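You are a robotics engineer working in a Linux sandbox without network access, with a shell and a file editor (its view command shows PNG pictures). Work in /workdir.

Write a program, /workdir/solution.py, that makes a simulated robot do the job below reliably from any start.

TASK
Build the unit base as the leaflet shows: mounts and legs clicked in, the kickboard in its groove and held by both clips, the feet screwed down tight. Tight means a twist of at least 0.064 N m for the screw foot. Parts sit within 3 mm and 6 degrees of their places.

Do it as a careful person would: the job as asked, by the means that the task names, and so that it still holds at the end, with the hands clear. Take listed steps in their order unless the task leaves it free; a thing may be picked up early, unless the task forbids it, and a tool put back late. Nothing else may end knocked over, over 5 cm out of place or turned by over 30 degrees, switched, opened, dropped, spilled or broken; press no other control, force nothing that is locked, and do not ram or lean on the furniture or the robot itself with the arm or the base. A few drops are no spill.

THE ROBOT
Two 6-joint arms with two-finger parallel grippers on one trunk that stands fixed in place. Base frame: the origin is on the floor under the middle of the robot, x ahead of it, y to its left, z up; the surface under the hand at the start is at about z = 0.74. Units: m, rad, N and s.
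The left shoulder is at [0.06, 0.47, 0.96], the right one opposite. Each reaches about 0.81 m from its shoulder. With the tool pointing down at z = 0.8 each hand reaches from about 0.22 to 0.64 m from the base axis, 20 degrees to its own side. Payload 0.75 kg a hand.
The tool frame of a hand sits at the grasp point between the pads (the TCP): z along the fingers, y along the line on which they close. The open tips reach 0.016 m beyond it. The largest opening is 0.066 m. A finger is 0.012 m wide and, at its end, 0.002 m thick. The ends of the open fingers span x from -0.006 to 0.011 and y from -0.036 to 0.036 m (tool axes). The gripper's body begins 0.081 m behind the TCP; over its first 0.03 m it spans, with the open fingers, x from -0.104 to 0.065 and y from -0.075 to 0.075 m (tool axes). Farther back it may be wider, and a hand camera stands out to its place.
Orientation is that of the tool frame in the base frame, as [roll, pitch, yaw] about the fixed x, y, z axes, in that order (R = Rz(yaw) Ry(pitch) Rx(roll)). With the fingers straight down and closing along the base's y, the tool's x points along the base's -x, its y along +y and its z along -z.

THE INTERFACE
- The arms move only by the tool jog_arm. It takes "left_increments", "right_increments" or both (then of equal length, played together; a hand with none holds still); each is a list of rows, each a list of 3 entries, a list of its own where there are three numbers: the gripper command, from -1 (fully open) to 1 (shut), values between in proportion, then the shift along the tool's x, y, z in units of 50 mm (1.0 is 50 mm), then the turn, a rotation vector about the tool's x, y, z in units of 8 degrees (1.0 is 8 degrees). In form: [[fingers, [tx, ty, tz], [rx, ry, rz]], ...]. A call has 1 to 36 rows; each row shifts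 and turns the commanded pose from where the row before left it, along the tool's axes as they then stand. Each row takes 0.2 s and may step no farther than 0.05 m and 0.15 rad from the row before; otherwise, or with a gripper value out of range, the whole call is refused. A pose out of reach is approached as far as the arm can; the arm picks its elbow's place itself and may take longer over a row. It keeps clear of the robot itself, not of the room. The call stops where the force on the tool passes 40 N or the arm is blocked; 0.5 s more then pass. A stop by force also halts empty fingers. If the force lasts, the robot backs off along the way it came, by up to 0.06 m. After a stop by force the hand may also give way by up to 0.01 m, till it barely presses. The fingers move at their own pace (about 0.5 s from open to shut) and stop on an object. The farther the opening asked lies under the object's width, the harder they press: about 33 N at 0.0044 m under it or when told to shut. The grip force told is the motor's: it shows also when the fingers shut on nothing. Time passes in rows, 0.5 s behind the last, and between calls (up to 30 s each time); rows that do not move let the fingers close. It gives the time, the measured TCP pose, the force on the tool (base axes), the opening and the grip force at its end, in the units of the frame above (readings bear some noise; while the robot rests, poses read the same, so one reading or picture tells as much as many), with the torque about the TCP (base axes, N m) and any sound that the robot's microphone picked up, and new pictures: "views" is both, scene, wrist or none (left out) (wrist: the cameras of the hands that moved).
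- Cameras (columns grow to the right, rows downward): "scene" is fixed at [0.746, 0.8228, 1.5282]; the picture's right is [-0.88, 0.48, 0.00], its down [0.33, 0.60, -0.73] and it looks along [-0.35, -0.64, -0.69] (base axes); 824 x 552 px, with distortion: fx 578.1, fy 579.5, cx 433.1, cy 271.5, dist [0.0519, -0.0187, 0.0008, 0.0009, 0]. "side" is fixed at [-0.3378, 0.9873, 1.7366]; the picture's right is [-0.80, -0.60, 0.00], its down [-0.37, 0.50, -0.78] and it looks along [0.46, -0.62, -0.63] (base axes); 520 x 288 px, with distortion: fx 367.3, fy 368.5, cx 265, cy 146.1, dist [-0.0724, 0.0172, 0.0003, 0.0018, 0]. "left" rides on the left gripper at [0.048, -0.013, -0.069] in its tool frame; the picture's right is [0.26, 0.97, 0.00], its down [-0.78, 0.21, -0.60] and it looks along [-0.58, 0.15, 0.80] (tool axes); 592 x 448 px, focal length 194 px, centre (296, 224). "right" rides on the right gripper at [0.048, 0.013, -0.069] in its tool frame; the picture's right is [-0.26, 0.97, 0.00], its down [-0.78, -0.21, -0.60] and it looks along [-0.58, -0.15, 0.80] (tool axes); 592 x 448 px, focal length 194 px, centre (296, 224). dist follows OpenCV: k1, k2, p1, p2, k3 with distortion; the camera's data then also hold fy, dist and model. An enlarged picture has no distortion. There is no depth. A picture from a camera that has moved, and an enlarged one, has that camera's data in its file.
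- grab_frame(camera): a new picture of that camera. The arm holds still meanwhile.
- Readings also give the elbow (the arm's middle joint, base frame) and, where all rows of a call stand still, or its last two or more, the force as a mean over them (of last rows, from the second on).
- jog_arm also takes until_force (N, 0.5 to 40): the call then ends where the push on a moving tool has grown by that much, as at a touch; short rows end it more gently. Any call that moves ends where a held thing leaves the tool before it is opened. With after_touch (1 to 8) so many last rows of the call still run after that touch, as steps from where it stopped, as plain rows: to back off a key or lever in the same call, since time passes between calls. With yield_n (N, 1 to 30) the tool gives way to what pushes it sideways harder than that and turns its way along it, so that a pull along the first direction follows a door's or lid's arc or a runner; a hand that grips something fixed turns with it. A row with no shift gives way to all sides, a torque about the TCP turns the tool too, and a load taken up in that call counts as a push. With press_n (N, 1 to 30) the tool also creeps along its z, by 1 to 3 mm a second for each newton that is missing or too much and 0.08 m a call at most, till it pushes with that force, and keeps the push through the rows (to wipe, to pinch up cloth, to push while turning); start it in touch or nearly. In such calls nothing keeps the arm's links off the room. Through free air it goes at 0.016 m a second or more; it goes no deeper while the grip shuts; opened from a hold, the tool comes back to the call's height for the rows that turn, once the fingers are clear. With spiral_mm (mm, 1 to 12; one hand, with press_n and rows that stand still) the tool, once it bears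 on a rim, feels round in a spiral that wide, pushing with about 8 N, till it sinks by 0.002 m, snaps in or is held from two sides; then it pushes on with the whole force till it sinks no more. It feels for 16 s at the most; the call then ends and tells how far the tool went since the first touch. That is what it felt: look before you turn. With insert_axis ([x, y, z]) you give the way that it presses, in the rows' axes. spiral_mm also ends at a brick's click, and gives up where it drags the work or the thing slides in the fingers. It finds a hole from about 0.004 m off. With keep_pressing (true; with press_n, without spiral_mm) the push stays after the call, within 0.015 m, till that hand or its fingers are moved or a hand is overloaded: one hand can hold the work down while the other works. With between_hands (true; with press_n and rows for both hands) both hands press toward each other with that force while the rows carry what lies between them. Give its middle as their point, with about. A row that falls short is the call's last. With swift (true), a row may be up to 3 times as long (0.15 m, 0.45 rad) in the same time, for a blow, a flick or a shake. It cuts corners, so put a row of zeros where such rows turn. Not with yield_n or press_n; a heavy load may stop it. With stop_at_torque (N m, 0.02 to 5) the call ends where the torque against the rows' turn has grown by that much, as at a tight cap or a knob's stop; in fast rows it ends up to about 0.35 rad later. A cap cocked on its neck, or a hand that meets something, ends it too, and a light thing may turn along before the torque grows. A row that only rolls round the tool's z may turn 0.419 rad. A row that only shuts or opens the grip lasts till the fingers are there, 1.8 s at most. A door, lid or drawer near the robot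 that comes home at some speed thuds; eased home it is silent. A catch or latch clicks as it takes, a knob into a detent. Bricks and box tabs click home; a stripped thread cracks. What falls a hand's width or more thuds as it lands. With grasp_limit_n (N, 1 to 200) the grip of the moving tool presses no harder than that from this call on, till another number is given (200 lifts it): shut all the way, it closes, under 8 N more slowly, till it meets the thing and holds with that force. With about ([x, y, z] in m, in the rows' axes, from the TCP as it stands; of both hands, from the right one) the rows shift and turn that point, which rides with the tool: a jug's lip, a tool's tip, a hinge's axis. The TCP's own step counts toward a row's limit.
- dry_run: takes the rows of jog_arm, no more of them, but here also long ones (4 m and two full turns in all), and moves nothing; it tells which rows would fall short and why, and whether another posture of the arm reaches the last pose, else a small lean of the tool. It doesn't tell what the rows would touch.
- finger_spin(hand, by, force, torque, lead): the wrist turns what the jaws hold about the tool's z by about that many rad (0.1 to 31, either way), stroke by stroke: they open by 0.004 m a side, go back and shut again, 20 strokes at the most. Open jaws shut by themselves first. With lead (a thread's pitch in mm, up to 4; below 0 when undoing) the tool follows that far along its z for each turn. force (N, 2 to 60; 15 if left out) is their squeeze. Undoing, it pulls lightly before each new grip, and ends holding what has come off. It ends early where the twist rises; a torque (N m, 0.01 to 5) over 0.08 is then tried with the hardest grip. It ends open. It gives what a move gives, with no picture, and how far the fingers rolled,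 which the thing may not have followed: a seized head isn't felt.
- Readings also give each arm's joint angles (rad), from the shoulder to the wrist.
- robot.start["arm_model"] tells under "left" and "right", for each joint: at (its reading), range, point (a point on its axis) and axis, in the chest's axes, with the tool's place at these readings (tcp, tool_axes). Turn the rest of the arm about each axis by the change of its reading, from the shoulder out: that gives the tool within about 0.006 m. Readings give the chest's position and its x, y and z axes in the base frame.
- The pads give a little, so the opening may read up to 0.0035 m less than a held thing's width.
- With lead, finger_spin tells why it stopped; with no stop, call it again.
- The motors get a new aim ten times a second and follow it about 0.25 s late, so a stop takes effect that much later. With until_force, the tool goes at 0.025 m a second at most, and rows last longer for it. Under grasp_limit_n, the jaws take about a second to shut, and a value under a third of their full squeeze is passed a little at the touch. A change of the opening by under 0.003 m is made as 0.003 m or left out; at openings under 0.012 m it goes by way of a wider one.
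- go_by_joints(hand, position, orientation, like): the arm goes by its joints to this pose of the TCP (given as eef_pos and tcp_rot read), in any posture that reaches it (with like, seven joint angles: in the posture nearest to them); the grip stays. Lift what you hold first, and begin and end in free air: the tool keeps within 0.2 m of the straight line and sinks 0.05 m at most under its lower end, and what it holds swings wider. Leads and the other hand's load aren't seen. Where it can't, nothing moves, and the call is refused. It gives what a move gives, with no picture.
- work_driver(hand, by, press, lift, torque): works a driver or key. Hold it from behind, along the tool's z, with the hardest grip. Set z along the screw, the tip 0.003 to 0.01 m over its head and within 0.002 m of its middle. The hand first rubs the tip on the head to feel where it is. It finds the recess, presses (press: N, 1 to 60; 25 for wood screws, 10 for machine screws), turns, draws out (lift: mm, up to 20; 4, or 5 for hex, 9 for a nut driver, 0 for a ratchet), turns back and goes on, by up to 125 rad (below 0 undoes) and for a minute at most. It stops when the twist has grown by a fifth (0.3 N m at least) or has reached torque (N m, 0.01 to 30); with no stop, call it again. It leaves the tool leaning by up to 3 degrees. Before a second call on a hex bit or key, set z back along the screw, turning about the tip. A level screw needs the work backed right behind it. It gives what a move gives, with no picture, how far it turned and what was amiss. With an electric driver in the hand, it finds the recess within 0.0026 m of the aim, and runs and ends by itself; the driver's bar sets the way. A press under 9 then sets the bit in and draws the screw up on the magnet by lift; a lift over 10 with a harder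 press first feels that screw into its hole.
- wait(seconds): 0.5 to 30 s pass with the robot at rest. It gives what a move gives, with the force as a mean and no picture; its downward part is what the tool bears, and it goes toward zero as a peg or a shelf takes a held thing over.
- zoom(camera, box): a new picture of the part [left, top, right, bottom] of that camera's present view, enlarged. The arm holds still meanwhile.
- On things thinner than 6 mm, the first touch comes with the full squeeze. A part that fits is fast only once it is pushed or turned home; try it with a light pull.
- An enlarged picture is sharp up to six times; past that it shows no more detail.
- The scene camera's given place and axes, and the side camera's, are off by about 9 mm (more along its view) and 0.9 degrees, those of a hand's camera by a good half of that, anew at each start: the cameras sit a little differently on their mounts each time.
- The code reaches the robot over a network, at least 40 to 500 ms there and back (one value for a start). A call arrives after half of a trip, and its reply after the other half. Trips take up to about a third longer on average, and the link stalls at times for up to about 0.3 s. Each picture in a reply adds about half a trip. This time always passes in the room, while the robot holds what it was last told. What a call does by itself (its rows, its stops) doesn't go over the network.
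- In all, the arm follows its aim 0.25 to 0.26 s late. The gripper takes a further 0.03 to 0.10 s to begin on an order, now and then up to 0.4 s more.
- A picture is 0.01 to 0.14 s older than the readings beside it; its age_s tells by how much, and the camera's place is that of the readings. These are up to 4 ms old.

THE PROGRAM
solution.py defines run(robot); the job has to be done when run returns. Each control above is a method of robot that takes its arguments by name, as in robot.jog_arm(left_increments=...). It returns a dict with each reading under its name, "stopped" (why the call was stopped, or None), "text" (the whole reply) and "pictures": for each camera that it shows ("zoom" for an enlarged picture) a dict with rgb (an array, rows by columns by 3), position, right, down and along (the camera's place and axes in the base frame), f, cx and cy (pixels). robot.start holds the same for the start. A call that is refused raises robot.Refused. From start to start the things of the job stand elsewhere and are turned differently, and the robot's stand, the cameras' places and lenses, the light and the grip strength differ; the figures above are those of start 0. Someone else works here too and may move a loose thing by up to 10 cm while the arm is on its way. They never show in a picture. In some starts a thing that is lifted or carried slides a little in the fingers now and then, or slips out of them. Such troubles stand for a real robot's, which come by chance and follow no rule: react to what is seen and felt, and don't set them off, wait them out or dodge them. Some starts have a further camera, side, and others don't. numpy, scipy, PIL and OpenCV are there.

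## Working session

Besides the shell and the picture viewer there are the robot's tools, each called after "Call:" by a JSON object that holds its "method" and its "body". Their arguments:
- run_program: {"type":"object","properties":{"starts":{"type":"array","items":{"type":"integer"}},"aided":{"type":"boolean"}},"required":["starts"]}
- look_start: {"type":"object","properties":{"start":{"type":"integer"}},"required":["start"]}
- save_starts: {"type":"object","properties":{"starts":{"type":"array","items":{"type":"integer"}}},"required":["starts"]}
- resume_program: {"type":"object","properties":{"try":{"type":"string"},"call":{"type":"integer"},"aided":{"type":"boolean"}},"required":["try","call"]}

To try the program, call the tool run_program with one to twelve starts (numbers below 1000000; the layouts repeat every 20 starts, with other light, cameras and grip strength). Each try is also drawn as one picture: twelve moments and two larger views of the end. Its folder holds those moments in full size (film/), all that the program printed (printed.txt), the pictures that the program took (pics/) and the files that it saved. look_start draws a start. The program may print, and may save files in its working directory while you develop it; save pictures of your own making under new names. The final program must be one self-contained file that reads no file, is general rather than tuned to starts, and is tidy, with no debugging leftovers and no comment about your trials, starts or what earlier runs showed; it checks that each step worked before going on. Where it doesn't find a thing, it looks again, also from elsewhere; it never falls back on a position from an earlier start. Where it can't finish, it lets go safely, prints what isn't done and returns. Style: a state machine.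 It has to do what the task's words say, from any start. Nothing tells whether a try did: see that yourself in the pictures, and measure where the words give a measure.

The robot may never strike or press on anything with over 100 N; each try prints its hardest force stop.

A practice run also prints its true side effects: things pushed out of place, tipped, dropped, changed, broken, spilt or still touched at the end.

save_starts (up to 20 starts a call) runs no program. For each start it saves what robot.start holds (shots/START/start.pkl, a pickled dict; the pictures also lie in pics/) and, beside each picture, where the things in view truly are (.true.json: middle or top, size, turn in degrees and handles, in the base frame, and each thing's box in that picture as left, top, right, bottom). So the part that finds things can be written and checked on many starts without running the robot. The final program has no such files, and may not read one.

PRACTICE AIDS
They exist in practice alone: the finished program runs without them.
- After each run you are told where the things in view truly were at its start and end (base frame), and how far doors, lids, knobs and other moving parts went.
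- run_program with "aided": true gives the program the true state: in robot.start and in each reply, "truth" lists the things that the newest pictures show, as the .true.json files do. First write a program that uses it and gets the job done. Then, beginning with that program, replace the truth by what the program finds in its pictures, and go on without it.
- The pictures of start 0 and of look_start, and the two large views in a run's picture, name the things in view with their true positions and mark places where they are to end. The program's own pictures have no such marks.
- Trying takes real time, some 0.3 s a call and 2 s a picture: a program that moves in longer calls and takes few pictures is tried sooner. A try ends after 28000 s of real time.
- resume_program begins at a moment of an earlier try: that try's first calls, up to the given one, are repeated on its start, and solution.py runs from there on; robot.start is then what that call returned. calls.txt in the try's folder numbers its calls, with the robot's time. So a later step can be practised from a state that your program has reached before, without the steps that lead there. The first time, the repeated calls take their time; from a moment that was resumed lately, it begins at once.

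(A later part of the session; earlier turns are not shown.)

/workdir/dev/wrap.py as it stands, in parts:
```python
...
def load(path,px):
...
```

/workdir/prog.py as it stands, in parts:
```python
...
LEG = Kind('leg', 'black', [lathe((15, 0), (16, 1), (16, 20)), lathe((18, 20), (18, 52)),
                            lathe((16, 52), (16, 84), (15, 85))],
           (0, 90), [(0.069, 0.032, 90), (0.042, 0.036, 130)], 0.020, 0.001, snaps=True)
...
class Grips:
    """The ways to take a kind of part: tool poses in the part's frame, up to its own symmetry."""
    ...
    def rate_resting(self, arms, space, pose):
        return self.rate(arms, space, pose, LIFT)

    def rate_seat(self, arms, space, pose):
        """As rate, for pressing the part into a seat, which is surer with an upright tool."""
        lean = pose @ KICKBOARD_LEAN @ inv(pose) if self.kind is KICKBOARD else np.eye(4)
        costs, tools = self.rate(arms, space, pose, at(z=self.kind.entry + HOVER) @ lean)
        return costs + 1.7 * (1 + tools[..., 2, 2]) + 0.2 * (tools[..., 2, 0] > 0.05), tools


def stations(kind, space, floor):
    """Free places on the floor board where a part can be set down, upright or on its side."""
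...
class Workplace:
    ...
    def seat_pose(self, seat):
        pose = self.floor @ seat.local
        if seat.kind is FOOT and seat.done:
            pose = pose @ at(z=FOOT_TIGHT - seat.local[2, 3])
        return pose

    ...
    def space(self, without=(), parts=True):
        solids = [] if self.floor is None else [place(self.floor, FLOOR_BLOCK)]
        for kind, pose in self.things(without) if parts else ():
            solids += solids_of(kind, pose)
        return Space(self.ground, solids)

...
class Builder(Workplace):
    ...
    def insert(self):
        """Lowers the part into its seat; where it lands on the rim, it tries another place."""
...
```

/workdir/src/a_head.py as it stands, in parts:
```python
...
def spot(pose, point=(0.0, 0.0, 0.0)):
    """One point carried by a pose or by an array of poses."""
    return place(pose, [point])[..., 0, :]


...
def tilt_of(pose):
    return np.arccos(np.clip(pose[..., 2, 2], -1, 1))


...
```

```bash
cd /workdir && cat src/e_view.py dev/wrap.py dev/lg.sh dev/ed.py dev/plan.py tst.py
```

```text
# ---------------------------------------------------------------------------------- pictures

FINGER = np.array([(-2, 0, 15.5), (8, 0, 15.5), (-2, 2.5, 15.5), (8, 2.5, 15.5), (-22, 0, -55),
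                   (28.5, 0, -55), (-22, 36, -55), (28.5, 36, -55), (-30, 2, -72),
                   (-30, 50, -72)]) / 1000


def sample(image, pixels):
    """The image at a two-dimensional array of (column, row) places."""
    return cv2.remap(image, pixels.astype(np.float32), None, cv2.INTER_LINEAR,
                     borderMode=cv2.BORDER_REPLICATE)


def soft(x):
    """A smooth step from 0 to 1 around x = 0."""
    return 0.5 + 0.5 * np.tanh(x / 2)


class View:
    """A picture from a hand camera, with the posture in which it was taken."""

    def __init__(self, picture, arm):
        arm.pose = camera_of(picture) @ inv(arm.nominal_eye)
        self.arm, self.q, self.width = arm, arm.joints(), float(arm.read('width'))
        self.rgb = picture['rgb'].astype(np.float32)
        self.f, self.centre = picture['f'], np.array([picture['cx'], picture['cy']]) - 0.5
        self.size = np.array(self.rgb.shape[1::-1])
        self.load = [place(arm.tool(), solid) for solid in arm.load]
        self.update()

    def update(self):
        """Takes over the arm's present calibration."""
        self.camera = self.arm.tool_at(self.q) @ self.arm.eye
        self.to_camera = inv(self.camera)
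        self.classes = None
        hidden = self.blank()
        for side in (1, -1):
            finger = (FINGER + [0, self.width / 2, 0]) * [1, side, 1]
            fill_hull(hidden, self.project(place(inv(self.arm.eye), finger)))
        hidden[max(int(self.centre[1] + 0.72 * self.f), 0):] = 1
        self.hidden = grown(hidden, 1 + 0.012 * self.f)

    def blank(self):
        return np.zeros(self.rgb.shape[:2], np.uint8)

    def project(self, seen):
        return self.centre + self.f * seen[..., :2] / np.maximum(seen[..., 2:], 1e-3)

    def pixels(self, points):
        return self.project(place(self.to_camera, points))

    def depth(self, points):
        return place(self.to_camera, points)[..., 2]

    def shows(self, points, hidden):
        """Which points lie in the picture and are not hidden."""
        pixels = self.pixels(points)
        inside = ((pixels > 3) & (pixels < self.size - 4)).all(-1) & (self.depth(points) > 0.02)
        cells = np.clip(np.round(pixels), 0, self.size - 1).astype(int)
        return inside & (hidden[cells[..., 1], cells[..., 0]] == 0)

    def cover(self, solids):
        """The pixels that convex solids cover."""
        image = self.blank()
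        for points in solids:
            ahead = points[self.depth(points) > 0.01]
            if len(ahead) > 2:
                fill_hull(image, self.pixels(ahead))
        return image

    def likeness(self, colour):
        """How much each pixel looks like a colour, from 0 to 1."""
        if self.classes is None:
            self.classes = colour_classes(self)
        return self.classes[colour]


def shades(view):
    return np.log(cv2.GaussianBlur(view.rgb, (0, 0), 0.8) + 8)


def learn_colours(arm, views, floor):
    """Notes how the table's wood and the white floor board look to an arm's camera."""
    wood, white = [], []
    for view in views:
        top = view.cover([place(floor, FLOOR_BLOCK)]) > 0
        near = view.cover([place(floor, FLOOR_BLOCK * [1.6, 1.6, 1])]) > 0
        colours = shades(view)
        white.append(colours[top & (view.hidden == 0)])
        wood.append(colours[near & ~top & (view.hidden == 0)])
    wood, white = np.concatenate(wood), np.median(np.concatenate(white), 0)
    arm.wood = np.median(wood[(wood - white) @ [1, 0, -1] > 0.25], 0)
    arm.white = white[0] - arm.wood[0]


def colour_classes(view):
    """The likeness to each colour, judged against the table's wood."""
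    red, green, blue = np.moveaxis(shades(view) - view.arm.wood.astype(np.float32), -1, 0)
    warm = red - blue
    greenish = soft((0.37 * warm - (red - green) - 0.06) / 0.012) * soft((red + 1.1) / 0.1)
    dull = soft((0.25 * np.maximum(-0.9 - red, 0) - 0.2 - warm) / 0.04) * (1 - greenish)
    white = soft((red - 0.7 * float(view.arm.white) + 0.03) / 0.03)
    orange = soft((warm - 0.2) / 0.04)
    return {'black': dull * soft((-0.4 - red) / 0.08),
            'grey': dull * soft((red + 0.65) / 0.1) * (1 - white),
            'orange': orange,
            'green': greenish,
            'pale': dull * soft((red + 0.4) / 0.1),
            'white': dull * white,
            'wood': (1 - dull - greenish) * (1 - orange)}


def own_likeness(view, colour, body, hidden):
    """The likeness to a part's colour; where the part is large, to the shades it shows here."""
    likeness = view.likeness(colour)
    inside, around = (body > 0) & (hidden == 0), (grown(body, 30) > body) & (hidden == 0)
    if min(inside.sum(), around.sum()) < 3000 or likeness[inside].mean() < 0.35:
        return likeness
    bins = shades(view) @ [[7, 20, 30], [0, 0, -30], [0, -20, 0]] + [-12, 8, 10]
    bins = np.clip(bins, 0, 31).astype(int) @ [1024, 32, 1]
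    inner, outer = (ndimage.gaussian_filter(
        np.bincount(bins[region], minlength=32 ** 3).reshape(32, 32, 32) / region.sum(), 0.7
    ).ravel()[bins] for region in (inside, around))
    return np.float32((inner + 2e-4 * likeness) / (inner + outer + 2e-4))


def peak_along(offsets, slope, score):
    """For each row, the place of the best-scoring local maximum of slope, and its score."""
    peaks = np.zeros(slope.shape, bool)
    peaks[:, 2:-2] = (slope[:, 2:-2] >= slope[:, 1:-3]) & (slope[:, 2:-2] > slope[:, 3:-1])
    score = np.where(peaks, score, 0) * np.exp(-0.5 * (offsets / (offsets[-1] - 3)) ** 2)
    rows, best = np.arange(len(slope)), np.clip(score.argmax(1), 1, len(offsets) - 2)
    before, top, after = (slope[rows, best + k] for k in (-1, 0, 1))
    between = 0.5 * (before - after) / np.minimum(before - 2 * top + after, -1e-6)
    return offsets[best] + np.clip(between, -1, 1) * (offsets[1] - offsets[0]), score[rows, best]


def across(pixels, normals, reach):
    """Offsets along the normals of edge pixels, and the pixels there."""
    offsets = np.arange(-reach - 4, reach + 4.01, 0.5 if reach < 12 else 1.0)
    return offsets, pixels[:, None] + offsets[:, None] * normals[:, None]


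def slope_along(image, offsets, line):
    stride = offsets[1] - offsets[0]
    return np.gradient(cv2.GaussianBlur(sample(image, line), (7, 1), 0.6 / stride), stride, axis=1)


class FloorEdges:
    """The rim, the groove and the holes of the floor board's white upper face."""

    pivot = np.zeros(3)

    def __init__(self):
        x, y = FLOOR_HALF
        loops = [np.array([(-x, low), (x, low), (x, high), (-x, high)])
                 for low, high in ((GROOVE[1], y), (-y, GROOVE[0]))]
        angle = -np.arange(20) * np.pi / 10
        loops += [hole + HOLE_RADIUS * np.c_[np.cos(angle), np.sin(angle)] for hole in HOLES]
        points, ways = [], []
        for loop in loops:
            for start, end in zip(loop, np.roll(loop, -1, 0)):
                count = max(int(norm(end - start) / 0.004), 1)
                points += [start + (end - start) * (k + 0.5) / count for k in range(count)]
                ways += [unit(end - start)] * count
        self.points, self.ways = (np.pad(rows, ((0, 0), (0, 1))) for rows in (points, ways))

    def outline(self, view, pose, hidden):
        shown = view.shows(place(pose, self.points), hidden)
        points = self.points[shown]
        pixels = view.pixels(place(pose, points))
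        way = unit(view.pixels(place(pose, points + 1e-4 * self.ways[shown])) - pixels)
        return points, pixels, way[:, ::-1] * [-1, 1]

    @staticmethod
    def search(view, pixels, normals, reach, hidden):
        blue = np.ascontiguousarray(view.rgb[..., 2])
        offsets, line = across(pixels, normals, reach)
        slope = -slope_along(blue, offsets, line)
        inner, outer = (sample(blue, line + k * normals[:, None]) for k in (-2.5, 2.5))
        white = np.percentile(inner.max(1), 70)
        fits = (inner > 0.55 * white) & (outer < 0.8 * inner) & (sample(hidden, line) == 0)
        shift, score = peak_along(offsets, slope, slope * fits)
        return shift, score > 0.03 * white, len(pixels)


class PartEdges:
    """The silhouette of a part against whatever has another colour, above some height."""

    def __init__(self, kind, above):
        self.kind, self.above, self.pivot = kind, above, np.array([0.0, 0.0, kind.holds[0][0]])
        self.likeness = {}

    def outline(self, view, pose, hidden):
        points, normals = [np.zeros((0, 3))], [np.zeros((0, 2))]
        for piece in self.kind.pieces:
            depth, pixels = view.depth(place(pose, piece)), view.pixels(place(pose, piece))
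            if depth.min() < 0.012:
                continue
            hull = cv2.convexHull(pixels.astype(np.float32), returnPoints=False)[:, 0]
            start, end = hull, np.roll(hull, -1)
            sides = pixels[end] - pixels[start]
            run = np.r_[0, np.cumsum(norm(sides, axis=1))]
            marks = np.arange(0, run[-1], np.clip(run[-1] / 80, 2, 5))
            side = np.searchsorted(run, marks, 'right') - 1
            share = (marks - run[side]) / np.diff(run)[side]
            start, end = start[side], end[side]
            share = share * depth[start] / (share * depth[start] + (1 - share) * depth[end])
            points.append(piece[start] + share[:, None] * (piece[end] - piece[start]))
            normals.append(unit(sides[side])[:, ::-1] * [1, -1])
        points, normals = np.concatenate(points), np.concatenate(normals)
        pixels = view.pixels(place(pose, points))
        body = view.cover(place(pose, piece) for piece in self.kind.pieces)
        if view not in self.likeness:
            self.likeness[view] = own_likeness(view, self.kind.colour, body, hidden)
        beyond = np.clip(np.round(pixels + 2.5 * normals), 0, view.size - 1).astype(int)
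        keep = (view.shows(place(pose, points), hidden) & (body[beyond[:, 1], beyond[:, 0]] == 0)
                & (place(pose, points)[:, 2] > self.above))
        return points[keep], pixels[keep], normals[keep]

    def search(self, view, pixels, normals, reach, hidden):
        offsets, line = across(pixels, normals, reach)
        slope = norm(slope_along(view.rgb, offsets, line), axis=2)
        inner, outer = (sample(self.likeness[view], line + k * normals[:, None]) for k in (-2.5, 2.5))
        score = np.sqrt(slope) * inner * (1.15 - outer) * (sample(hidden, line) == 0)
        shift, score = peak_along(offsets, slope, score)
        blends = (score <= 0.25) & (outer[:, len(offsets) // 2] > 0.5)
        return shift, score > 0.25, len(pixels) - 0.6 * blends.sum()


@dataclass
class Fit:
    pose: np.ndarray
    matched: int = 0          # edge points found where the pose puts them
    expected: float = np.inf  # edge points that should be in view
    doubt: np.ndarray = None  # covariance of the pose, in the model's axes

    @property
    def share(self):
        return self.matched / max(self.expected, 1)


def fit_edges(model, views, guess, spread, reaches, masks=None, axes=np.eye(4)):
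    """Moves a model from a guess till its edges lie on those in the pictures.

    spread: how far off the guess may be, along and about the axes. reaches: how far (mm) edges
    are sought in each round. masks: the pixels to leave out, for each view. Fitted along with
    the pose are how much bright areas bloom and, of several views, a small shift of each.
    """
    pivot, turn = at(*model.pivot), np.kron(np.eye(2), (inv(axes) @ guess)[:3, :3])
    wobble = 0.0007 if len(views) > 1 else 1e-6
    stiff = block_diag(turn.T / np.square(spread) @ turn, 1 / 0.25 ** 2,
                       np.eye(3 * len(views)) / wobble ** 2)
    nudges = pivot @ np.array([pose_of(step) for step in 1e-5 * np.eye(6)]) @ inv(pivot)
    pose, shifts = guess, np.zeros((len(views), 3))
    for reach in reaches:
        pairs, expected = [], 0
        for k, view in enumerate(views):
            seen, hidden = pose @ at(*shifts[k]), masks[k] if masks else view.hidden
            points, pixels, normals = model.outline(view, seen, hidden)
            if len(points) > 4:
                scale = 1000 * view.depth(place(seen, points)) / view.f
                shift, found, count = model.search(
                    view, pixels, normals, max(2.0, round(reach / np.median(scale))), hidden)
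                targets = pixels + shift[:, None] * normals
                pairs.append((k, points[found], targets[found], normals[found], scale[found]))
                expected += count
        if sum(len(pair[1]) for pair in pairs) < 12:
            return Fit(guess, 0, expected)

        def misses(poses):
            return np.concatenate([
                ((targets - views[k].pixels(place(poses, points + shifts[k]))) * normals).sum(-1)
                * scale for k, points, targets, normals, scale in pairs], -1)

        pixel, bloom = np.concatenate([pair[4] for pair in pairs]), 0.0
        owner = np.concatenate([np.eye(len(views))[[k] * len(points)] for k, points, *_ in pairs])
        for power in (1, 1, 2, 2):
            miss = misses(pose)
            slope = (miss - misses(pose @ nudges)) / 1e-5
            slope = np.vstack([slope, pixel, *(owner.T[:, None] * slope[:3])])
            miss = miss - bloom * pixel
            weight = (1 + (miss / np.maximum(reach / 3, 0.7 * pixel)) ** 2) ** -power
            weight *= min(1, 60 / len(miss)) / (0.12 + 0.25 * pixel + 0.03 * reach) ** 2
            strayed = np.r_[step_of(inv(guess @ pivot) @ pose @ pivot), bloom, shifts.ravel()]
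            doubt = inv(slope * weight @ slope.T + stiff)
            step = doubt @ (slope * weight @ miss - stiff @ strayed)
            pose, bloom = pose @ pivot @ pose_of(step) @ inv(pivot), bloom + step[6]
            shifts += step[7:].reshape(-1, 3)
    matched = int((abs(misses(pose) - bloom * pixel) < 0.35 + 0.6 * pixel).sum())
    return Fit(pose, matched, expected, doubt[:6, :6])


FLOOR_EDGES = FloorEdges()
FLOOR_TOP = TABLE + FLOOR_THICKNESS
FREE = [0.03] * 3 + [0.1] * 3


def levelled(floor):
    """A pose of the floor board, laid flat on the table."""
    return at(*floor[:2, 3], FLOOR_TOP) @ rz(yaw_of(floor))


def level_points(height):
    """Every other grid cell, at a height."""
    cells = GRID[::2, ::2]
    return np.dstack([cells, np.full(cells.shape[:2], height)])


def seen_from_above(view, image, height):
    """An image laid on the level plane at a height, and which cells of it the view shows."""
    points = level_points(height)
    return sample(image, view.pixels(points)), view.shows(points, view.hidden)


def fit_floor_widely(view, guesses):
    fits = [fit_edges(FLOOR_EDGES, [view], guess, FREE, (36, 24, 15, 9, 6, 4, 3))
            for guess in guesses]
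    return max(fits, key=lambda fit: fit.matched)


def find_floor(view, before):
    """Looks for the floor board anywhere in a view, turned about as before where that is known."""
    blue = np.ascontiguousarray(view.rgb[..., 2])
    level, shown = seen_from_above(view, blue, FLOOR_TOP)
    white = np.clip((level / np.percentile(level[shown], 98) - 0.65) / 0.1, -1, 1) * shown
    cells = 2 * CELL * (np.stack(np.indices((101, 101)), -1) - 50)
    peaks = []
    for yaw in np.radians(np.arange(0, 90, 7.5)):
        outside = abs(cells @ rz(yaw)[:2, :2]).max(-1) - FLOOR_HALF.mean()
        stamp = np.where(outside < 0, 1.0, -1.5 * (outside < 0.03))
        score = cv2.filter2D(white.astype(np.float32), -1, stamp, borderType=cv2.BORDER_CONSTANT)
        row, column = np.unravel_index(score.argmax(), score.shape)
        peaks.append((score.max(), yaw, *GRID[2 * row, 2 * column]))
    guesses = [at(x, y, FLOOR_TOP) @ rz(yaw + quarter * np.pi / 2)
               for _, yaw, x, y in sorted(peaks)[-2:] for quarter in range(4)]
    return fit_floor_widely(view, [guess for guess in guesses
                                   if before is None or guess[:3, 0] @ before[:3, 0] > 0.7])


def calibrate(arms, sightings, floor):
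    """Finds each arm's errors and the floor's pose from (view, floor in camera, doubt) triples.

    Returns the floor's pose and how far (mm) each sighting lies from it.
    """
    spread = np.r_[0.05, 0.05, 0.002, 0.1,
                   np.tile(np.repeat([0.015, 0.05, 0.006, 0.005, 0.003, 0.005], 3), len(arms))]
    level = levelled(floor)
    least_doubt = np.diag(np.repeat([0.0002, 0.0005], 3) ** 2)
    weights = np.array([inv(np.linalg.cholesky(doubt + least_doubt)) for *_, doubt in sightings])

    def adopt(x):
        for arm, errors in zip(arms, (x * spread)[4:].reshape(len(arms), -1)):
            arm.adopt(errors)
        return level @ at(*(x * spread)[:3]) @ rz(x[3] * spread[3])

    def misses(x):
        pose = adopt(x)
        return step_of(inv([view.arm.tool_at(view.q) @ view.arm.eye @ seen
                            for view, seen, _ in sightings]) @ pose)

    def weighted(x):
        miss = (weights @ misses(x)[..., None])[..., 0]
        return np.r_[np.ravel(miss / (1 + (miss ** 2).sum(1, keepdims=True) / 9) ** 0.35), x]

    x = least_squares(weighted, np.zeros(len(spread)), method='lm', ftol=1e-4).x
    return adopt(x), 1000 * norm(misses(x) * [1, 1, 1, 0.15, 0.15, 0.15], axis=1)
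"""Development wrapper: logs, debug pictures, state pickles for resuming."""
import sys,os,json,pickle,time,io,traceback
os.environ['OMP_NUM_THREADS']='1'
sys.path.insert(0,'/workdir')
import importlib.util
import prog
from prog import *
np.set_printoptions(precision=2,suppress=True,linewidth=200)
LOG=None
def log(*a):
    print(*a,file=LOG,flush=True)
class Proxy:
    def __init__(s,r,n=0): s.r=r;s.n=n;s.start=r.start;s.Refused=r.Refused;s.t=r.start.get('time_s',0)
    def __getattr__(s,k):
        if k.startswith('__'): raise AttributeError(k)
        f=getattr(s.r,k)
        def g(**kw):
            try: out=f(**kw)
            except s.Refused as e:
                s.n+=1;log('   REFUSED',k,str(e)[:200]);raise
            s.n+=1;s.t=out.get('time_s',s.t)
            ex=[l for l in out['text'].splitlines() if l.startswith('heard')]
            if ex or out.get('stopped'): log('   *',s.n,ex,out.get('stopped'))
            return out
        return g
class P(pickle.Pickler):
    def persistent_id(s,o): return 'robot' if isinstance(o,Proxy) else o.name if isinstance(o,Kind) else None
def dump(b,state,px):
    fv=b.first_views;b.first_views=fv[:1]
    for v in fv[:1]+[a.sight for a in b.arms if a.sight]: v.classes=None
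    f=io.BytesIO();P(f).dump((b,state.__name__));b.first_views=fv
    import zlib
    open(f'st_{px.n:04d}.pz','wb').write(zlib.compress(f.getvalue(),1))
def load(path,px):
    import zlib
    class U(pickle.Unpickler):
        def persistent_load(s,o): return px if o=='robot' else [k for k in KINDS if k.name==o][0]
    b,name=U(io.BytesIO(zlib.decompress(open(path,'rb').read()))).load()
    for t in b.seats+b.parts+([b.move.part] if b.move else []): t.kind=[k for k in KINDS if k.name==t.kind.name][0]
    for a in b.arms:
        if not hasattr(a,'pose'): a.pose=a._read_pose()
    if b.move and not hasattr(b.move,'landings'): b.move.landings=[]
    return b,name
def picture(views,model,pose,masks,guess,name):
    ims=[]
    for v,m in zip(views,masks or [v.hidden for v in views]):
        im=np.ascontiguousarray(255*(v.rgb[:,:,::-1]/255)**.7).astype(np.uint8);cv2.drawContours(im,cv2.findContours(m,1,1)[0],-1,(255,100,0),1)
        for T,c in((guess,(0,0,255)),(pose,(0,255,0))):
            for u in model.outline(v,T,m)[1]:cv2.circle(im,tuple(np.round(u).astype(int)),1,c,-1)
        ims.append(cv2.resize(im,(592,448),interpolation=cv2.INTER_AREA))
    cv2.imwrite(name,np.hstack(ims),[1,80])
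def instrument(px,cur):
    fe=prog.fit_edges;k=[0]
    def fit_edges(model,views,guess,spread,reaches,masks=None,axes=np.eye(4)):
        f=fe(model,views,guess,spread,reaches,masks,axes)
        if cur[0] not in('survey','calibrate','make_ready') and not(cur[0]=='find_floor' and reaches[0]>30):
            k[0]+=1;n=getattr(getattr(model,'kind',None),'name','floor');name=f'f{px.n:04d}_{k[0]%100:02d}_{cur[0]}_{n}.jpg'
            pv=at(*model.pivot);d=step_of(inv(guess@pv)@f.pose@pv)
            log('   fit',name[:-4],f.matched,'%.2f'%f.share,'d',(d[:3]*1e3).round(1),np.degrees(d[3:]).round(1))
            picture(views,model,f.pose,masks,guess,name)
            vs=[dict(rgb=cv2.imencode('.png',v.rgb.astype(np.uint8))[1],q=v.q,width=v.width,f=v.f,centre=v.centre,size=v.size,load=v.load,arm={k:getattr(v.arm,k) for k in('side','offsets','stand','eye','wood','white','shoulder')}) for v in views]
            pickle.dump((n,vs,guess,spread,reaches,masks and [np.packbits(m>0) for m in masks],axes,getattr(model,'above',0)),open(name[:-4]+'.pk','wb'))
        return f
    prog.fit_edges=fit_edges
    def wrap(name,text):
        f=getattr(Arm,name)
        def g(s,*a,**kw):
            n=px.n;r=f(s,*a,**kw);log('   '+name,text(s,r,*a,**kw),'calls',px.n-n);return r
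        setattr(Arm,name,g)
    wrap('reach',lambda s,r,tool,tolerance,tries=3,point=PAD:f'{s.miss(tool,point)*1e3}')
    wrap('settle',lambda s,r,tool,point,tol:f'{s.miss(tool,point)*1e3} trim {s.trim*1e3}')
    wrap('push',lambda s,r,f:f'{np.array(f)} p {spot(s.tool(),PAD)*1e3} F {s.read("ft_force")}')
    wrap('set_jaws',lambda s,r,o,limit=200:f'{o:.4f} -> {s.read("width")} {s.read("finger_force")}')
    h=Builder.height
    def height(s):
        r=h(s);m=s.move;log('   height %.1f'%(r*1e3),'xy',(spot(inv(m.seat.local if m.seat else m.goal)@inv(s.floor)@m.arm.tool()@m.held)[:2]*1e3).round(1),'F',m.arm.read('ft_force'));return r
    Builder.height=height
def run(robot):
    global LOG
    LOG=open('log.txt','w');cur=['']
    cfg=json.load(open('/workdir/dev/cfg.json'))
    if robot.start.get('time_s',0)>0:
        px=Proxy(robot,cfg['call']);b,name=load(f"/workdir/runs/{cfg['try']}/st_{cfg['call']:04d}.pz",px);state=getattr(b,cfg.get('state') or name);b.troubles=0
    else:
        px=Proxy(robot);b=Builder(px);state=b.make_ready
    instrument(px,cur);prog.print=lambda *a:log('!!' if not str(a[0]).startswith(' ') else '',*a)
    if cfg.get('exp'):
        import dev.exp;cur[0]='exp';return getattr(dev.exp,cfg['exp'])(b,px,log)
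    t0=time.time();c0=time.process_time();last=-1;n=0
    while state:
        cur[0]=state.__name__;m=b.move;info=''
        if m and cur[0] in('examine','pick','carry'):
            lean=lambda T:np.degrees(np.arccos(np.clip(-T[2,2],-1,1)))
            info='%s %s at %s tilt %d lean %d/%d w %.3f -> %s'%(m.arm.side,m.part.kind.name,(spot(m.part.pose)*1e3).round(0),np.degrees(tilt_of(m.part.pose)),lean(m.part.pose@inv(m.held)),lean(m.goal@inv(m.held)),m.width,('seat' if m.seat else 'station tilt %d'%np.degrees(tilt_of(m.goal)))+str((spot(m.goal)*1e3).round(0)))
        log(f'[{px.n} t{px.t:.0f} r{time.time()-t0:.0f} c{time.process_time()-c0:.0f}]',cur[0],info)
        if px.n!=last and b.table is not None and cur[0] in('choose','pick','carry','insert','slot_in','recover'): dump(b,state,px);last=px.n
        if cfg.get('until') and eval(cfg['until'],dict(b=b,px=px,name=cur[0],n=n,done=sum(s.done for s in b.seats))): break
        try: state=b.step(state)
        except Exception:
            log(traceback.format_exc());print(traceback.format_exc()[-600:]);break
        if cur[0]=='survey':
            for p in b.parts: log('   part',p.kind.name,(spot(p.pose,p.kind.middle)*1e3).round(0),int(np.degrees(tilt_of(p.pose))))
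            log('   missing',[k.name for k in b.missing()])
        if cur[0] in('find_floor','calibrate') and b.floor is not None: log('   floor',(spot(b.floor)*1e3).round(1),np.degrees(yaw_of(b.floor)).round(1))
        n+=1
    s=f'done {sum(s.done for s in b.seats)}/15 troubles {b.troubles} calls {px.n} t {px.t:.0f} real {time.time()-t0:.0f} cpu {time.process_time()-c0:.0f}'
    log(s);print(s)
#!/bin/bash
# compact log: lg.sh RUN [from-call] [to-call]
f=$(ls -d /workdir/runs/$1*|head -1)/log.txt
awk -v a=${2:-0} -v b=${3:-99999} '/^\[/{n=substr($1,2)+0} n>=a&&n<=b' $f | grep -v "^   part\|set_jaws\|\] choose\|push \[0. 0. 0.\]" | sed 's/trim \[.*\] calls/calls/; s/  */ /g; s/\[ /[/g' | cut -c1-150
def sub(f,a,b,n=1):
    f=F.get(f,f);s=open(f).read();assert s.count(a)>=1,(f,a);open(f,'w').write(s.replace(a,b) if n==0 else s.replace(a,b,n))
def between(f,a,b,new):
    f=F.get(f,f);s=open(f).read();i=s.index(a);j=s.index(b,i) if b else len(s);open(f,'w').write(s[:i]+new+s[j:])
import glob
F={p.split('/')[-1][0]:p for p in glob.glob('/workdir/src/*.py')};F['w']='/workdir/dev/wrap.py'
import sys; sys.path.insert(0,'/workdir')
from tst import *
EDGE={0:.17,1:.17,2:.215,6:.17,9:.265,10:.27,11:.265,12:.22,13:.22,14:.21,18:.2,19:.215}
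def world(s):
    b,vs,_=survey(s)
    for a in b.arms:learn_colours(a,[v for v in vs if v.arm is a and v.seen is not None],b.floor)
    V=vs[-20:];F=carve(V,b.floor)
    b.table=find_table(F);G=np.maximum(bare_ground(),find_leaflet(F,b.table));H=find_holders(vs,b.table)
    b.parts=find_parts(V,F,b.table&(G<0.8),Space(G,H+[place(b.floor,FLOOR_BLOCK)]).heights,[],[s.kind for s in b.seats])
    K=[p.pose for p in b.parts if p.kind is KICKBOARD][0]
    b.ground=Space(G,H+[place(K,KICKBOARD_STAND)]).heights
    return dict(table=b.table,ground=b.ground,floor=b.floor,parts=[(p.kind.name,p.pose) for p in b.parts])
import os
for s in map(int,sys.argv[1:]):
    f=f'dev/w{s}.pkl'
    if not os.path.exists(f): pickle.dump(world(s),open(f,'wb'))
    d=pickle.load(open(f,'rb'));b=Builder(start(s%20));b.__dict__.update(d);K={k.name:k for k in KINDS}
    b.parts=[Part(K[n],p) for n,p in d['parts']];out=[];t0=time.time()
    for it in range(50):
        open_=[t for t in b.seats if not t.done]
        if not open_:break
        kind=open_[0].kind;parts=[p for p in b.parts if p.kind is kind];st=[p for p in parts if (abs(spot(inv(b.floor)@p.pose)[:2])<FLOOR_HALF).all()]
        if not st and b.seats[0].done+b.seats[1].done+b.seats[2].done+b.seats[3].done:
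            sh=plan_shift(b)
            if sh is not None: b.floor=at(*sh)@b.floor;out.append('SHIFT(%d,%d)'%tuple(sh[:2]*1e3));continue
        m=plan_move(b,st or parts,[t for t in open_ if t.kind is kind])
        if not np.isfinite(m.cost): out.append('STUCK '+kind.name);break
        lean=lambda T:np.degrees(np.arccos(-T[2,2]))
        out.append('%s%s %d/%d%s %.1f'%(kind.name[0].upper(),m.arm.side[0],lean(m.part.pose@inv(m.held)),lean(b.floor@m.goal@inv(m.held)),'' if m.seat else '>'+'%d'%np.degrees(tilt_of(m.goal)),m.cost))
        if m.seat:
            m.seat.filled=m.seat.done=True;b.parts.remove(m.part)
            if kind is FOOT: out[-1]+='r%d'%(1e3*min(norm((spot(b.seat_pose(m.seat))-a.shoulder)[:2]) for a in b.arms))
        else: m.part.pose=b.floor@m.goal
    print(s,'%.0fs'%(time.time()-t0),' | '.join(out))
from prog import *
import pickle,time,lay
np.set_printoptions(precision=2,suppress=True,linewidth=170)
class R:pass
def start(s):
    r=R();r.start=pickle.load(open(f'/workdir/shots/{s}/start.pkl','rb'));return r
def draw(v,model,T,im=None,col=(0,255,0),hidden=None):
    if im is None:
        im=np.ascontiguousarray(255*(v.rgb[:,:,::-1]/255)**.8).astype(np.uint8);cv2.drawContours(im,cv2.findContours(v.hidden if hidden is None else hidden,1,1)[0],-1,(255,100,0),1)
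    if model is not None:
        for u in model.outline(v,T,v.hidden if hidden is None else hidden)[1]:cv2.circle(im,tuple(np.round(u).astype(int)),1,col,-1)
    return im
def survey(n):
    import glob
    p=sorted(glob.glob(f'/workdir/runs/*_start{n}/survey.pkl'))[-1][:-11];s=int(p.split('start')[-1]);d=pickle.load(open(p+'/survey.pkl','rb'))
    b=Builder(start(s%20));b.floor=d['floor'];arms={a.side:a for a in b.arms}
    for n,a in arms.items():a.__dict__.update(d['arms'][n])
    vs=[]
    for e in d['views']:
        v=View.__new__(View);v.__dict__.update(e);v.rgb=e['rgb'].astype(np.float32);v.arm=arms[e['side']];v.size=np.array(v.rgb.shape[1::-1]);v.update();vs.append(v)
    return b,vs,s
KN={'leg mount':MOUNT,'unit leg':LEG,'kickboard':KICKBOARD,'kickboard clip':CLIP,'screw foot':FOOT}
ALL=[0,101,102,106,109,110,111,112,113,114,118,119]
def true_parts(s,floor=None):
    T=lay.truth(s%20);f=[t for t in T if t['name']=='unit floor'][0];out=[]
    F=at(*f['centre'][:2],FLOOR_TOP)@rz(np.radians(f['yaw']));C=np.eye(4) if floor is None else floor@inv(F)
    for t in T:
        k=KN.get(t['name'])
        if k is None: continue
        P=at(*t['centre'])@rz(np.radians(t['yaw']))
        if k is LEG and t['tilt']>45:P=P@ry(-np.pi/2)
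        if k is CLIP:P=P@at(y=0.0073)
        if k is KICKBOARD:P=P@at(y=-0.004)
        out.append((k,C@P@at(*-k.middle),t['tilt']))
    return out
def replay(path):
    n,vs,guess,spread,reaches,masks,axes,above=pickle.load(open(path,'rb'));views=[]
    for e in vs:
        a=Arm.__new__(Arm);a.__dict__.update(e['arm']);v=View.__new__(View);v.__dict__.update(e);v.arm=a;v.rgb=cv2.imdecode(e['rgb'],1).astype(np.float32);v.update();views.append(v)
    masks=masks and [np.unpackbits(m)[:v.size.prod()].reshape(v.size[::-1]) for m,v in zip(masks,views)]
    model=FLOOR_EDGES if n=='floor' else PartEdges([k for k in KINDS if k.name==n][0],above)
    return model,views,guess,spread,reaches,masks,axes
```

```bash
cd /workdir && ls runs | tail -22 | tr '\n' ' '; echo; grep -n "examine\|!!" runs/027_start0/log.txt | cut -c1-170; ls runs/027_start0/*.pz | tr '\n' ' ' | sed 's/runs.027_start0.//g'
```

```text
016_start0 017_start0 018_start0 019_start0 020_start0 021_start0 022_start101 022_start102 022_start106 022_start109 022_start110 022_start111 022_start112 022_start113 022_start114 022_start118 022_start119 023_start0 024_start0 025_start0 026_start0 027_start0 
26:[517 t899 r52 c2] examine right leg at [ 627. -104.  758.] tilt 89 lean 29/60 w 0.032 -> seat[100.  90.   5.]
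27:   fit f0527_05_examine_leg 382 0.96 d [ 0.3  0.  -0.6] [ 0.1 -0.1  1.7]
28:   fit f0527_06_examine_leg 299 0.76 d [-0.4  0.1  0.6] [-0.1 -0.1 -2.4]
74:!! insert: the leg does not go in
91:!! insert: the leg does not go in
108:[663 t1165 r354 c9] examine right leg at [376.  37. 758.] tilt 0 lean 20/20 w 0.032 -> seat[100.  90.   4.]
109:   fit f0672_22_examine_leg 324 0.95 d [-1.4  0.9  0.1] [ 0.1 -0.  -2.6]
110:   fit f0672_23_examine_leg 266 0.78 d [ 1.3  1.  -0.1] [-0.1 -0.  12.5]
139:[708 t1234 r401 c12] examine left leg at [ 236. -145.  758.] tilt 89 lean 14/15 w 0.036 -> station tilt 90[-0.  8. 18.]
140:   fit f0715_29_examine_leg 367 0.93 d [-0.5 -1.2 -0.2] [-0.1  0.  10.2]
141:   fit f0715_30_examine_leg 292 0.74 d [ 0.5 -1.4  0.2] [0.2 0.  0.7]
157:[742 t1287 r446 c14] examine left leg at [372. 128. 775.] tilt 90 lean 32/60 w 0.032 -> seat[-100.   90.    4.]
158:   fit f0751_34_examine_leg 386 0.91 d [-0.2  0.9 -0.3] [-0.8  0.1  0.7]
159:   fit f0751_35_examine_leg 312 0.74 d [0.2 0.3 0.2] [ 0.8  0.1 -0.6]
187:!! choose: there is no way to take a leg to its seat
st_0486.pz st_0492.pz st_0511.pz st_0517.pz st_0527.pz st_0541.pz st_0547.pz st_0563.pz st_0569.pz st_0580.pz st_0586.pz st_0602.pz st_0608.pz st_0620.pz st_0626.pz st_0632.pz st_0643.pz st_0649.pz st_0663.pz st_0672.pz st_0684.pz st_0690.pz st_0703.pz st_0708.pz st_0715.pz st_0729.pz st_0742.pz st_0751.pz st_0763.pz st_0769.pz st_0781.pz st_0787.pz 
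```

```bash
cd /workdir && dev/lg.sh 027 517 586 ; echo ...; dev/lg.sh 027 672 708 | grep -v fit; echo ...; dev/lg.sh 027 751 790 | grep -v fit
```

```text
[517 t899 r52 c2] examine right leg at [627. -104. 758.] tilt 89 lean 29/60 w 0.032 -> seat[100. 90. 5.]
 fit f0527_05_examine_leg 382 0.96 d [0.3 0. -0.6] [0.1 -0.1 1.7]
 fit f0527_06_examine_leg 299 0.76 d [-0.4 0.1 0.6] [-0.1 -0.1 -2.4]
[527 t916 r65 c3] pick right leg at [627. -104. 759.] tilt 90 lean 30/60 w 0.032 -> seat[100. 90. 4.]
 fit f0534_07_pick_leg 174 0.95 d [-0. -0. -0.1] [0.1 0.1 -0. ]
 settle [-0.26 0.68 1.03] calls 3
[541 t944 r85 c4] carry right leg at [627. -104. 759.] tilt 90 lean 30/60 w 0.032 -> seat[100. 90. 4.]
 fit f0546_08_carry_floor 164 0.99 d [-0. 0.4 -0.2] [-0.2 -0. 0.1]
 fit f0547_09_carry_leg 122 0.92 d [-0.3 -0.9 0.4] [-0.6 1.1 0.3]
[547 t955 r99 c4] insert 
 settle [-0.68 -0.18 -1.9 ] calls 6
 height 18.2 xy [-1.2 -0.1] F [-6.3 -4.5 4.5]
 height 18.2 xy [-1.2 -0.1] F [-6.3 -4.5 4.5]
 settle [-1.7 -0.97 -0.47] calls 6
 height 18.6 xy [-1.3 0.4] F [-6.1 -4.7 4. ]
 height 18.6 xy [-1.3 0.4] F [-6.1 -4.7 4. ]
[563 t984 r130 c4] carry right leg at [627. -104. 759.] tilt 90 lean 30/59 w 0.032 -> seat[100. 90. 4.]
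 fit f0568_10_carry_floor 166 0.98 d [-0. 0.1 -0.4] [-0.2 -0. -0. ]
 fit f0569_11_carry_leg 127 0.95 d [-0. -0.1 0.1] [-0.1 -0.1 0.1]
[569 t989 r139 c5] insert 
 settle [0.15 0.63 0.55] calls 6
 height 20.2 xy [-0.8 2.8] F [-5.2 -3.8 2.6]
 height 20.2 xy [-0.8 2.8] F [-5.2 -3.8 2.6]
 settle [0.4 -0.03 1.07] calls 1
 height 18.4 xy [-1.3 -0.1] F [-9.1 -6.5 4.6]
 height 18.4 xy [-1.3 -0.1] F [-9.1 -6.5 4.6]
[580 t1009 r165 c5] carry right leg at [627. -104. 759.] tilt 90 lean 30/59 w 0.032 -> seat[100. 90. 4.]
 fit f0585_12_carry_floor 166 0.98 d [-0.1 0.1 -0.4] [-0.2 -0. -0. ]
 fit f0586_13_carry_leg 126 0.93 d [-0. -0.2 -0. ] [0.3 -0. 0.1]
[586 t1015 r173 c5] insert 
 settle [0.37 0.64 1.02] calls 6
 height 18.9 xy [-0.5 0.4] F [-5.7 -2.5 3. ]
 height 18.9 xy [-0.5 0.4] F [-5.7 -2.5 3. ]
 settle [-0.42 -0.79 -0.64] calls 6
 height 19.2 xy [-1.2 1.1] F [-5.8 -3.6 1.5]
 height 19.2 xy [-1.2 1.1] F [-5.8 -3.6 1.5]
...
[672 t1178 r362 c10] pick left leg at [378. 37. 758.] tilt 0 lean 0/0 w 0.032 -> seat[-100. -68. 4.]
 settle [-0.71 -0.32 0.79] calls 2
[684 t1204 r376 c10] carry left leg at [377. 37. 758.] tilt 0 lean 0/0 w 0.032 -> seat[-100. -68. 4.]
[690 t1211 r382 c11] insert 
 settle [-0.25 0.13 0.3 ] calls 2
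 height 15.4 xy [-0.4 0.1] F [0. -1.4 2. ]
 height 8.5 xy [-0.3 0.1] F [0.6 -1.5 2.5]
 height 1.6 xy [-0.4 0.2] F [-1.5 0.9 6.2]
 height 1.6 xy [-0.4 0.2] F [-1.5 0.9 6.2]
[695 t1219 r389 c11] press 
 push [-0. -0. -12.] p [296.43 227.77 831.06] F [2.6 -2.1 12.7] calls 1
 push [-0. -0. -17.] p [296.42 227.92 830.97] F [2.3 -3.1 13.9] calls 1
 push [-0. -0. -22.] p [296.42 227.92 830.88] F [2.4 -1.9 18.7] calls 1
 * 699 ['heard: snap'] None
 push [-0. -0. -26.] p [296.47 227.45 829.86] F [4.6 -5.5 20.1] calls 1
[699 t1224 r394 c11] release 
[703 t1229 r397 c11] check 
[708 t1234 r401 c12] examine left leg at [236. -145. 758.] tilt 89 lean 14/15 w 0.036 -> station tilt 90[-0. 8. 18.]
...
[751 t1299 r457 c16] pick left leg at [371. 128. 775.] tilt 89 lean 40/50 w 0.036 -> seat[-100. 90. 5.]
 settle [-0.44 -0.24 -0.44] calls 2
[763 t1320 r474 c16] carry left leg at [372. 127. 775.] tilt 89 lean 40/50 w 0.036 -> seat[-100. 90. 5.]
[769 t1331 r487 c16] insert 
 settle [-0.14 -0.05 0.15] calls 2
 height 14.0 xy [-1.7 -0.6] F [-4.2 4.5 3.2]
 height 6.9 xy [-1.3 -0.1] F [-8.1 7.8 1.5]
 height 1.6 xy [-1.2 0. ] F [-9.2 8.9 5.6]
 height 1.6 xy [-1.2 0. ] F [-9.2 8.9 5.6]
[774 t1339 r499 c16] press 
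 push [-0. -0. -12.] p [454.38 227.34 805.31] F [-1.2 2. 13.6] calls 1
 push [-0. -0. -17.] p [454.21 227.55 805.11] F [1.4 -0.8 18.1] calls 1
 * 777 ['heard: snap'] None
 push [-0. -0. -22.] p [454.48 227.64 804.25] F [3.3 -3.4 22.6] calls 1
[777 t1342 r504 c16] release 
[781 t1348 r509 c17] check 
!! choose: there is no way to take a leg to its seat
[787 t1354 r515 c18] recover 
done 7/15 troubles 3 calls 787 t 1354 real 515 cpu 18
```

```bash
cd /workdir && for d in runs/022_*; do echo $d $(stat -c %y $d/printed.txt | cut -c12-19) $(stat -c %y $d/survey.pkl | cut -c12-19) $(stat -c %y $(ls $d/pics/* | head -1)| cut -c12-19); done; ls dev; cat dev/cfg.json
```

```text
runs/022_start101 07:01:31 08:51:53 00:00:00
runs/022_start102 07:01:37 08:51:54 00:00:00
runs/022_start106 07:01:38 08:51:55 00:00:00
runs/022_start109 07:02:03 08:51:56 00:00:00
runs/022_start110 07:02:16 08:51:58 00:00:00
runs/022_start111 07:01:22 08:51:59 00:00:00
runs/022_start112 07:02:01 08:52:00 00:00:00
runs/022_start113 07:01:05 08:52:01 00:00:00
runs/022_start114 07:01:50 08:52:02 00:00:00
runs/022_start118 07:01:52 08:52:04 00:00:00
runs/022_start119 07:01:52 08:52:05 00:00:00
__pycache__
cal.pkl
cal1.py
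cal2.py
cal3.py
cal4.py
cal5.py
cal6.py
cfg.json
cls.py
col.pkl
col.py
col2.py
det.py
ed.py
exp.py
leaf.py
lg.sh
mos.py
plan.py
stand.py
tip.py
w0.pkl
w101.pkl
w102.pkl
w106.pkl
w111.pkl
w112.pkl
w113.pkl
w114.pkl
w118.pkl
w119.pkl
wrap.py
{"try":"025_start0","call":486,"state":"carry","until":"done>=15 or b.troubles>2"}
```

```bash
cd /workdir && export OMP_NUM_THREADS=1 && cat > dev/st.py <<'E'
import sys; sys.path.insert(0,'/workdir')
from tst import *
import dev.wrap as W,glob
def state(run,n):
    d=glob.glob(f'/workdir/runs/{run}*')[0]
    return W.load(f'{d}/st_{n:04d}.pz',None)[0]
E
python3 - <<'E'
from dev.st import *
b=state('027',787)
print(spot(b.floor),[(p.kind.name,(spot(p.pose)*1e3).round()) for p in b.parts if p.kind is LEG])
p=[p for p in b.parts if p.kind is LEG][0]
print(p.pose)
g=Grips(LEG);sp=b.space(without=[p])
c,t=g.rate_resting(b.arms,sp,p.pose);print('take',c)
s=[s for s in b.seats if s.kind is LEG and not s.filled][0]
print('seat',g.rate_seat(b.arms,sp,b.seat_pose(s))[0])
print([( (spot(inv(b.floor)@q)*1e3).round(),int(np.degrees(tilt_of(q)))) for q in stations(LEG,sp,b.floor)][:8],len(stations(LEG,sp,b.floor)))
E
```

```text
[0.36 0.13 0.76] [('leg', array([ 442., -144.,  759.]))]
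[[-0.81 -0.    0.59  0.44]
 [ 0.59 -0.    0.81 -0.14]
 [-0.    1.    0.    0.76]
 [ 0.    0.    0.    1.  ]]
take [[ inf  inf  inf  inf  inf  inf  inf  inf  inf  inf  inf  inf  inf  inf  inf  inf  inf  inf  inf  inf  inf  inf  inf  inf  inf  inf  inf  inf  inf  inf  inf  inf  inf  inf  inf  inf  inf  inf]
 [ inf  inf  inf  inf  inf  inf  inf  inf  inf  inf  inf  inf  inf  inf  inf 0.01 0.69  inf  inf  inf  inf  inf  inf  inf  inf  inf  inf  inf  inf  inf 0.67  inf 0.   0.27 0.05 0.26  inf  inf]]
seat [[ inf 0.04 0.38 0.13 0.43 0.3  0.6  0.62 0.85 0.97 1.16 1.34 1.54  inf  inf  inf  inf 0.97 0.03 0.36 0.13 0.42 0.33 0.61 0.64 0.85 0.98 1.17 1.46  inf  inf  inf  inf  inf  inf  inf  inf  inf]
 [ inf  inf  inf 0.15 0.51 0.3  0.64 0.59 0.86 0.94 1.15 1.32 1.5   inf  inf  inf  inf  inf  inf  inf 0.13 0.51 0.3  0.62 0.61 0.86 0.95 1.15 1.37 1.77  inf  inf  inf  inf  inf  inf  inf  inf]]
[(array([-90.,  10.,   0.]), 0), (array([-45.,  10.,  -0.]), 0), (array([ -0., -55.,  -0.]), 0), (array([ 0., 10.,  0.]), 0), (array([ 0., 80., -0.]), 0), (array([45., 10.,  0.]), 0), (array([90., 10., -0.]), 0), (array([ 0.,  7., 18.]), 89)] 31
```

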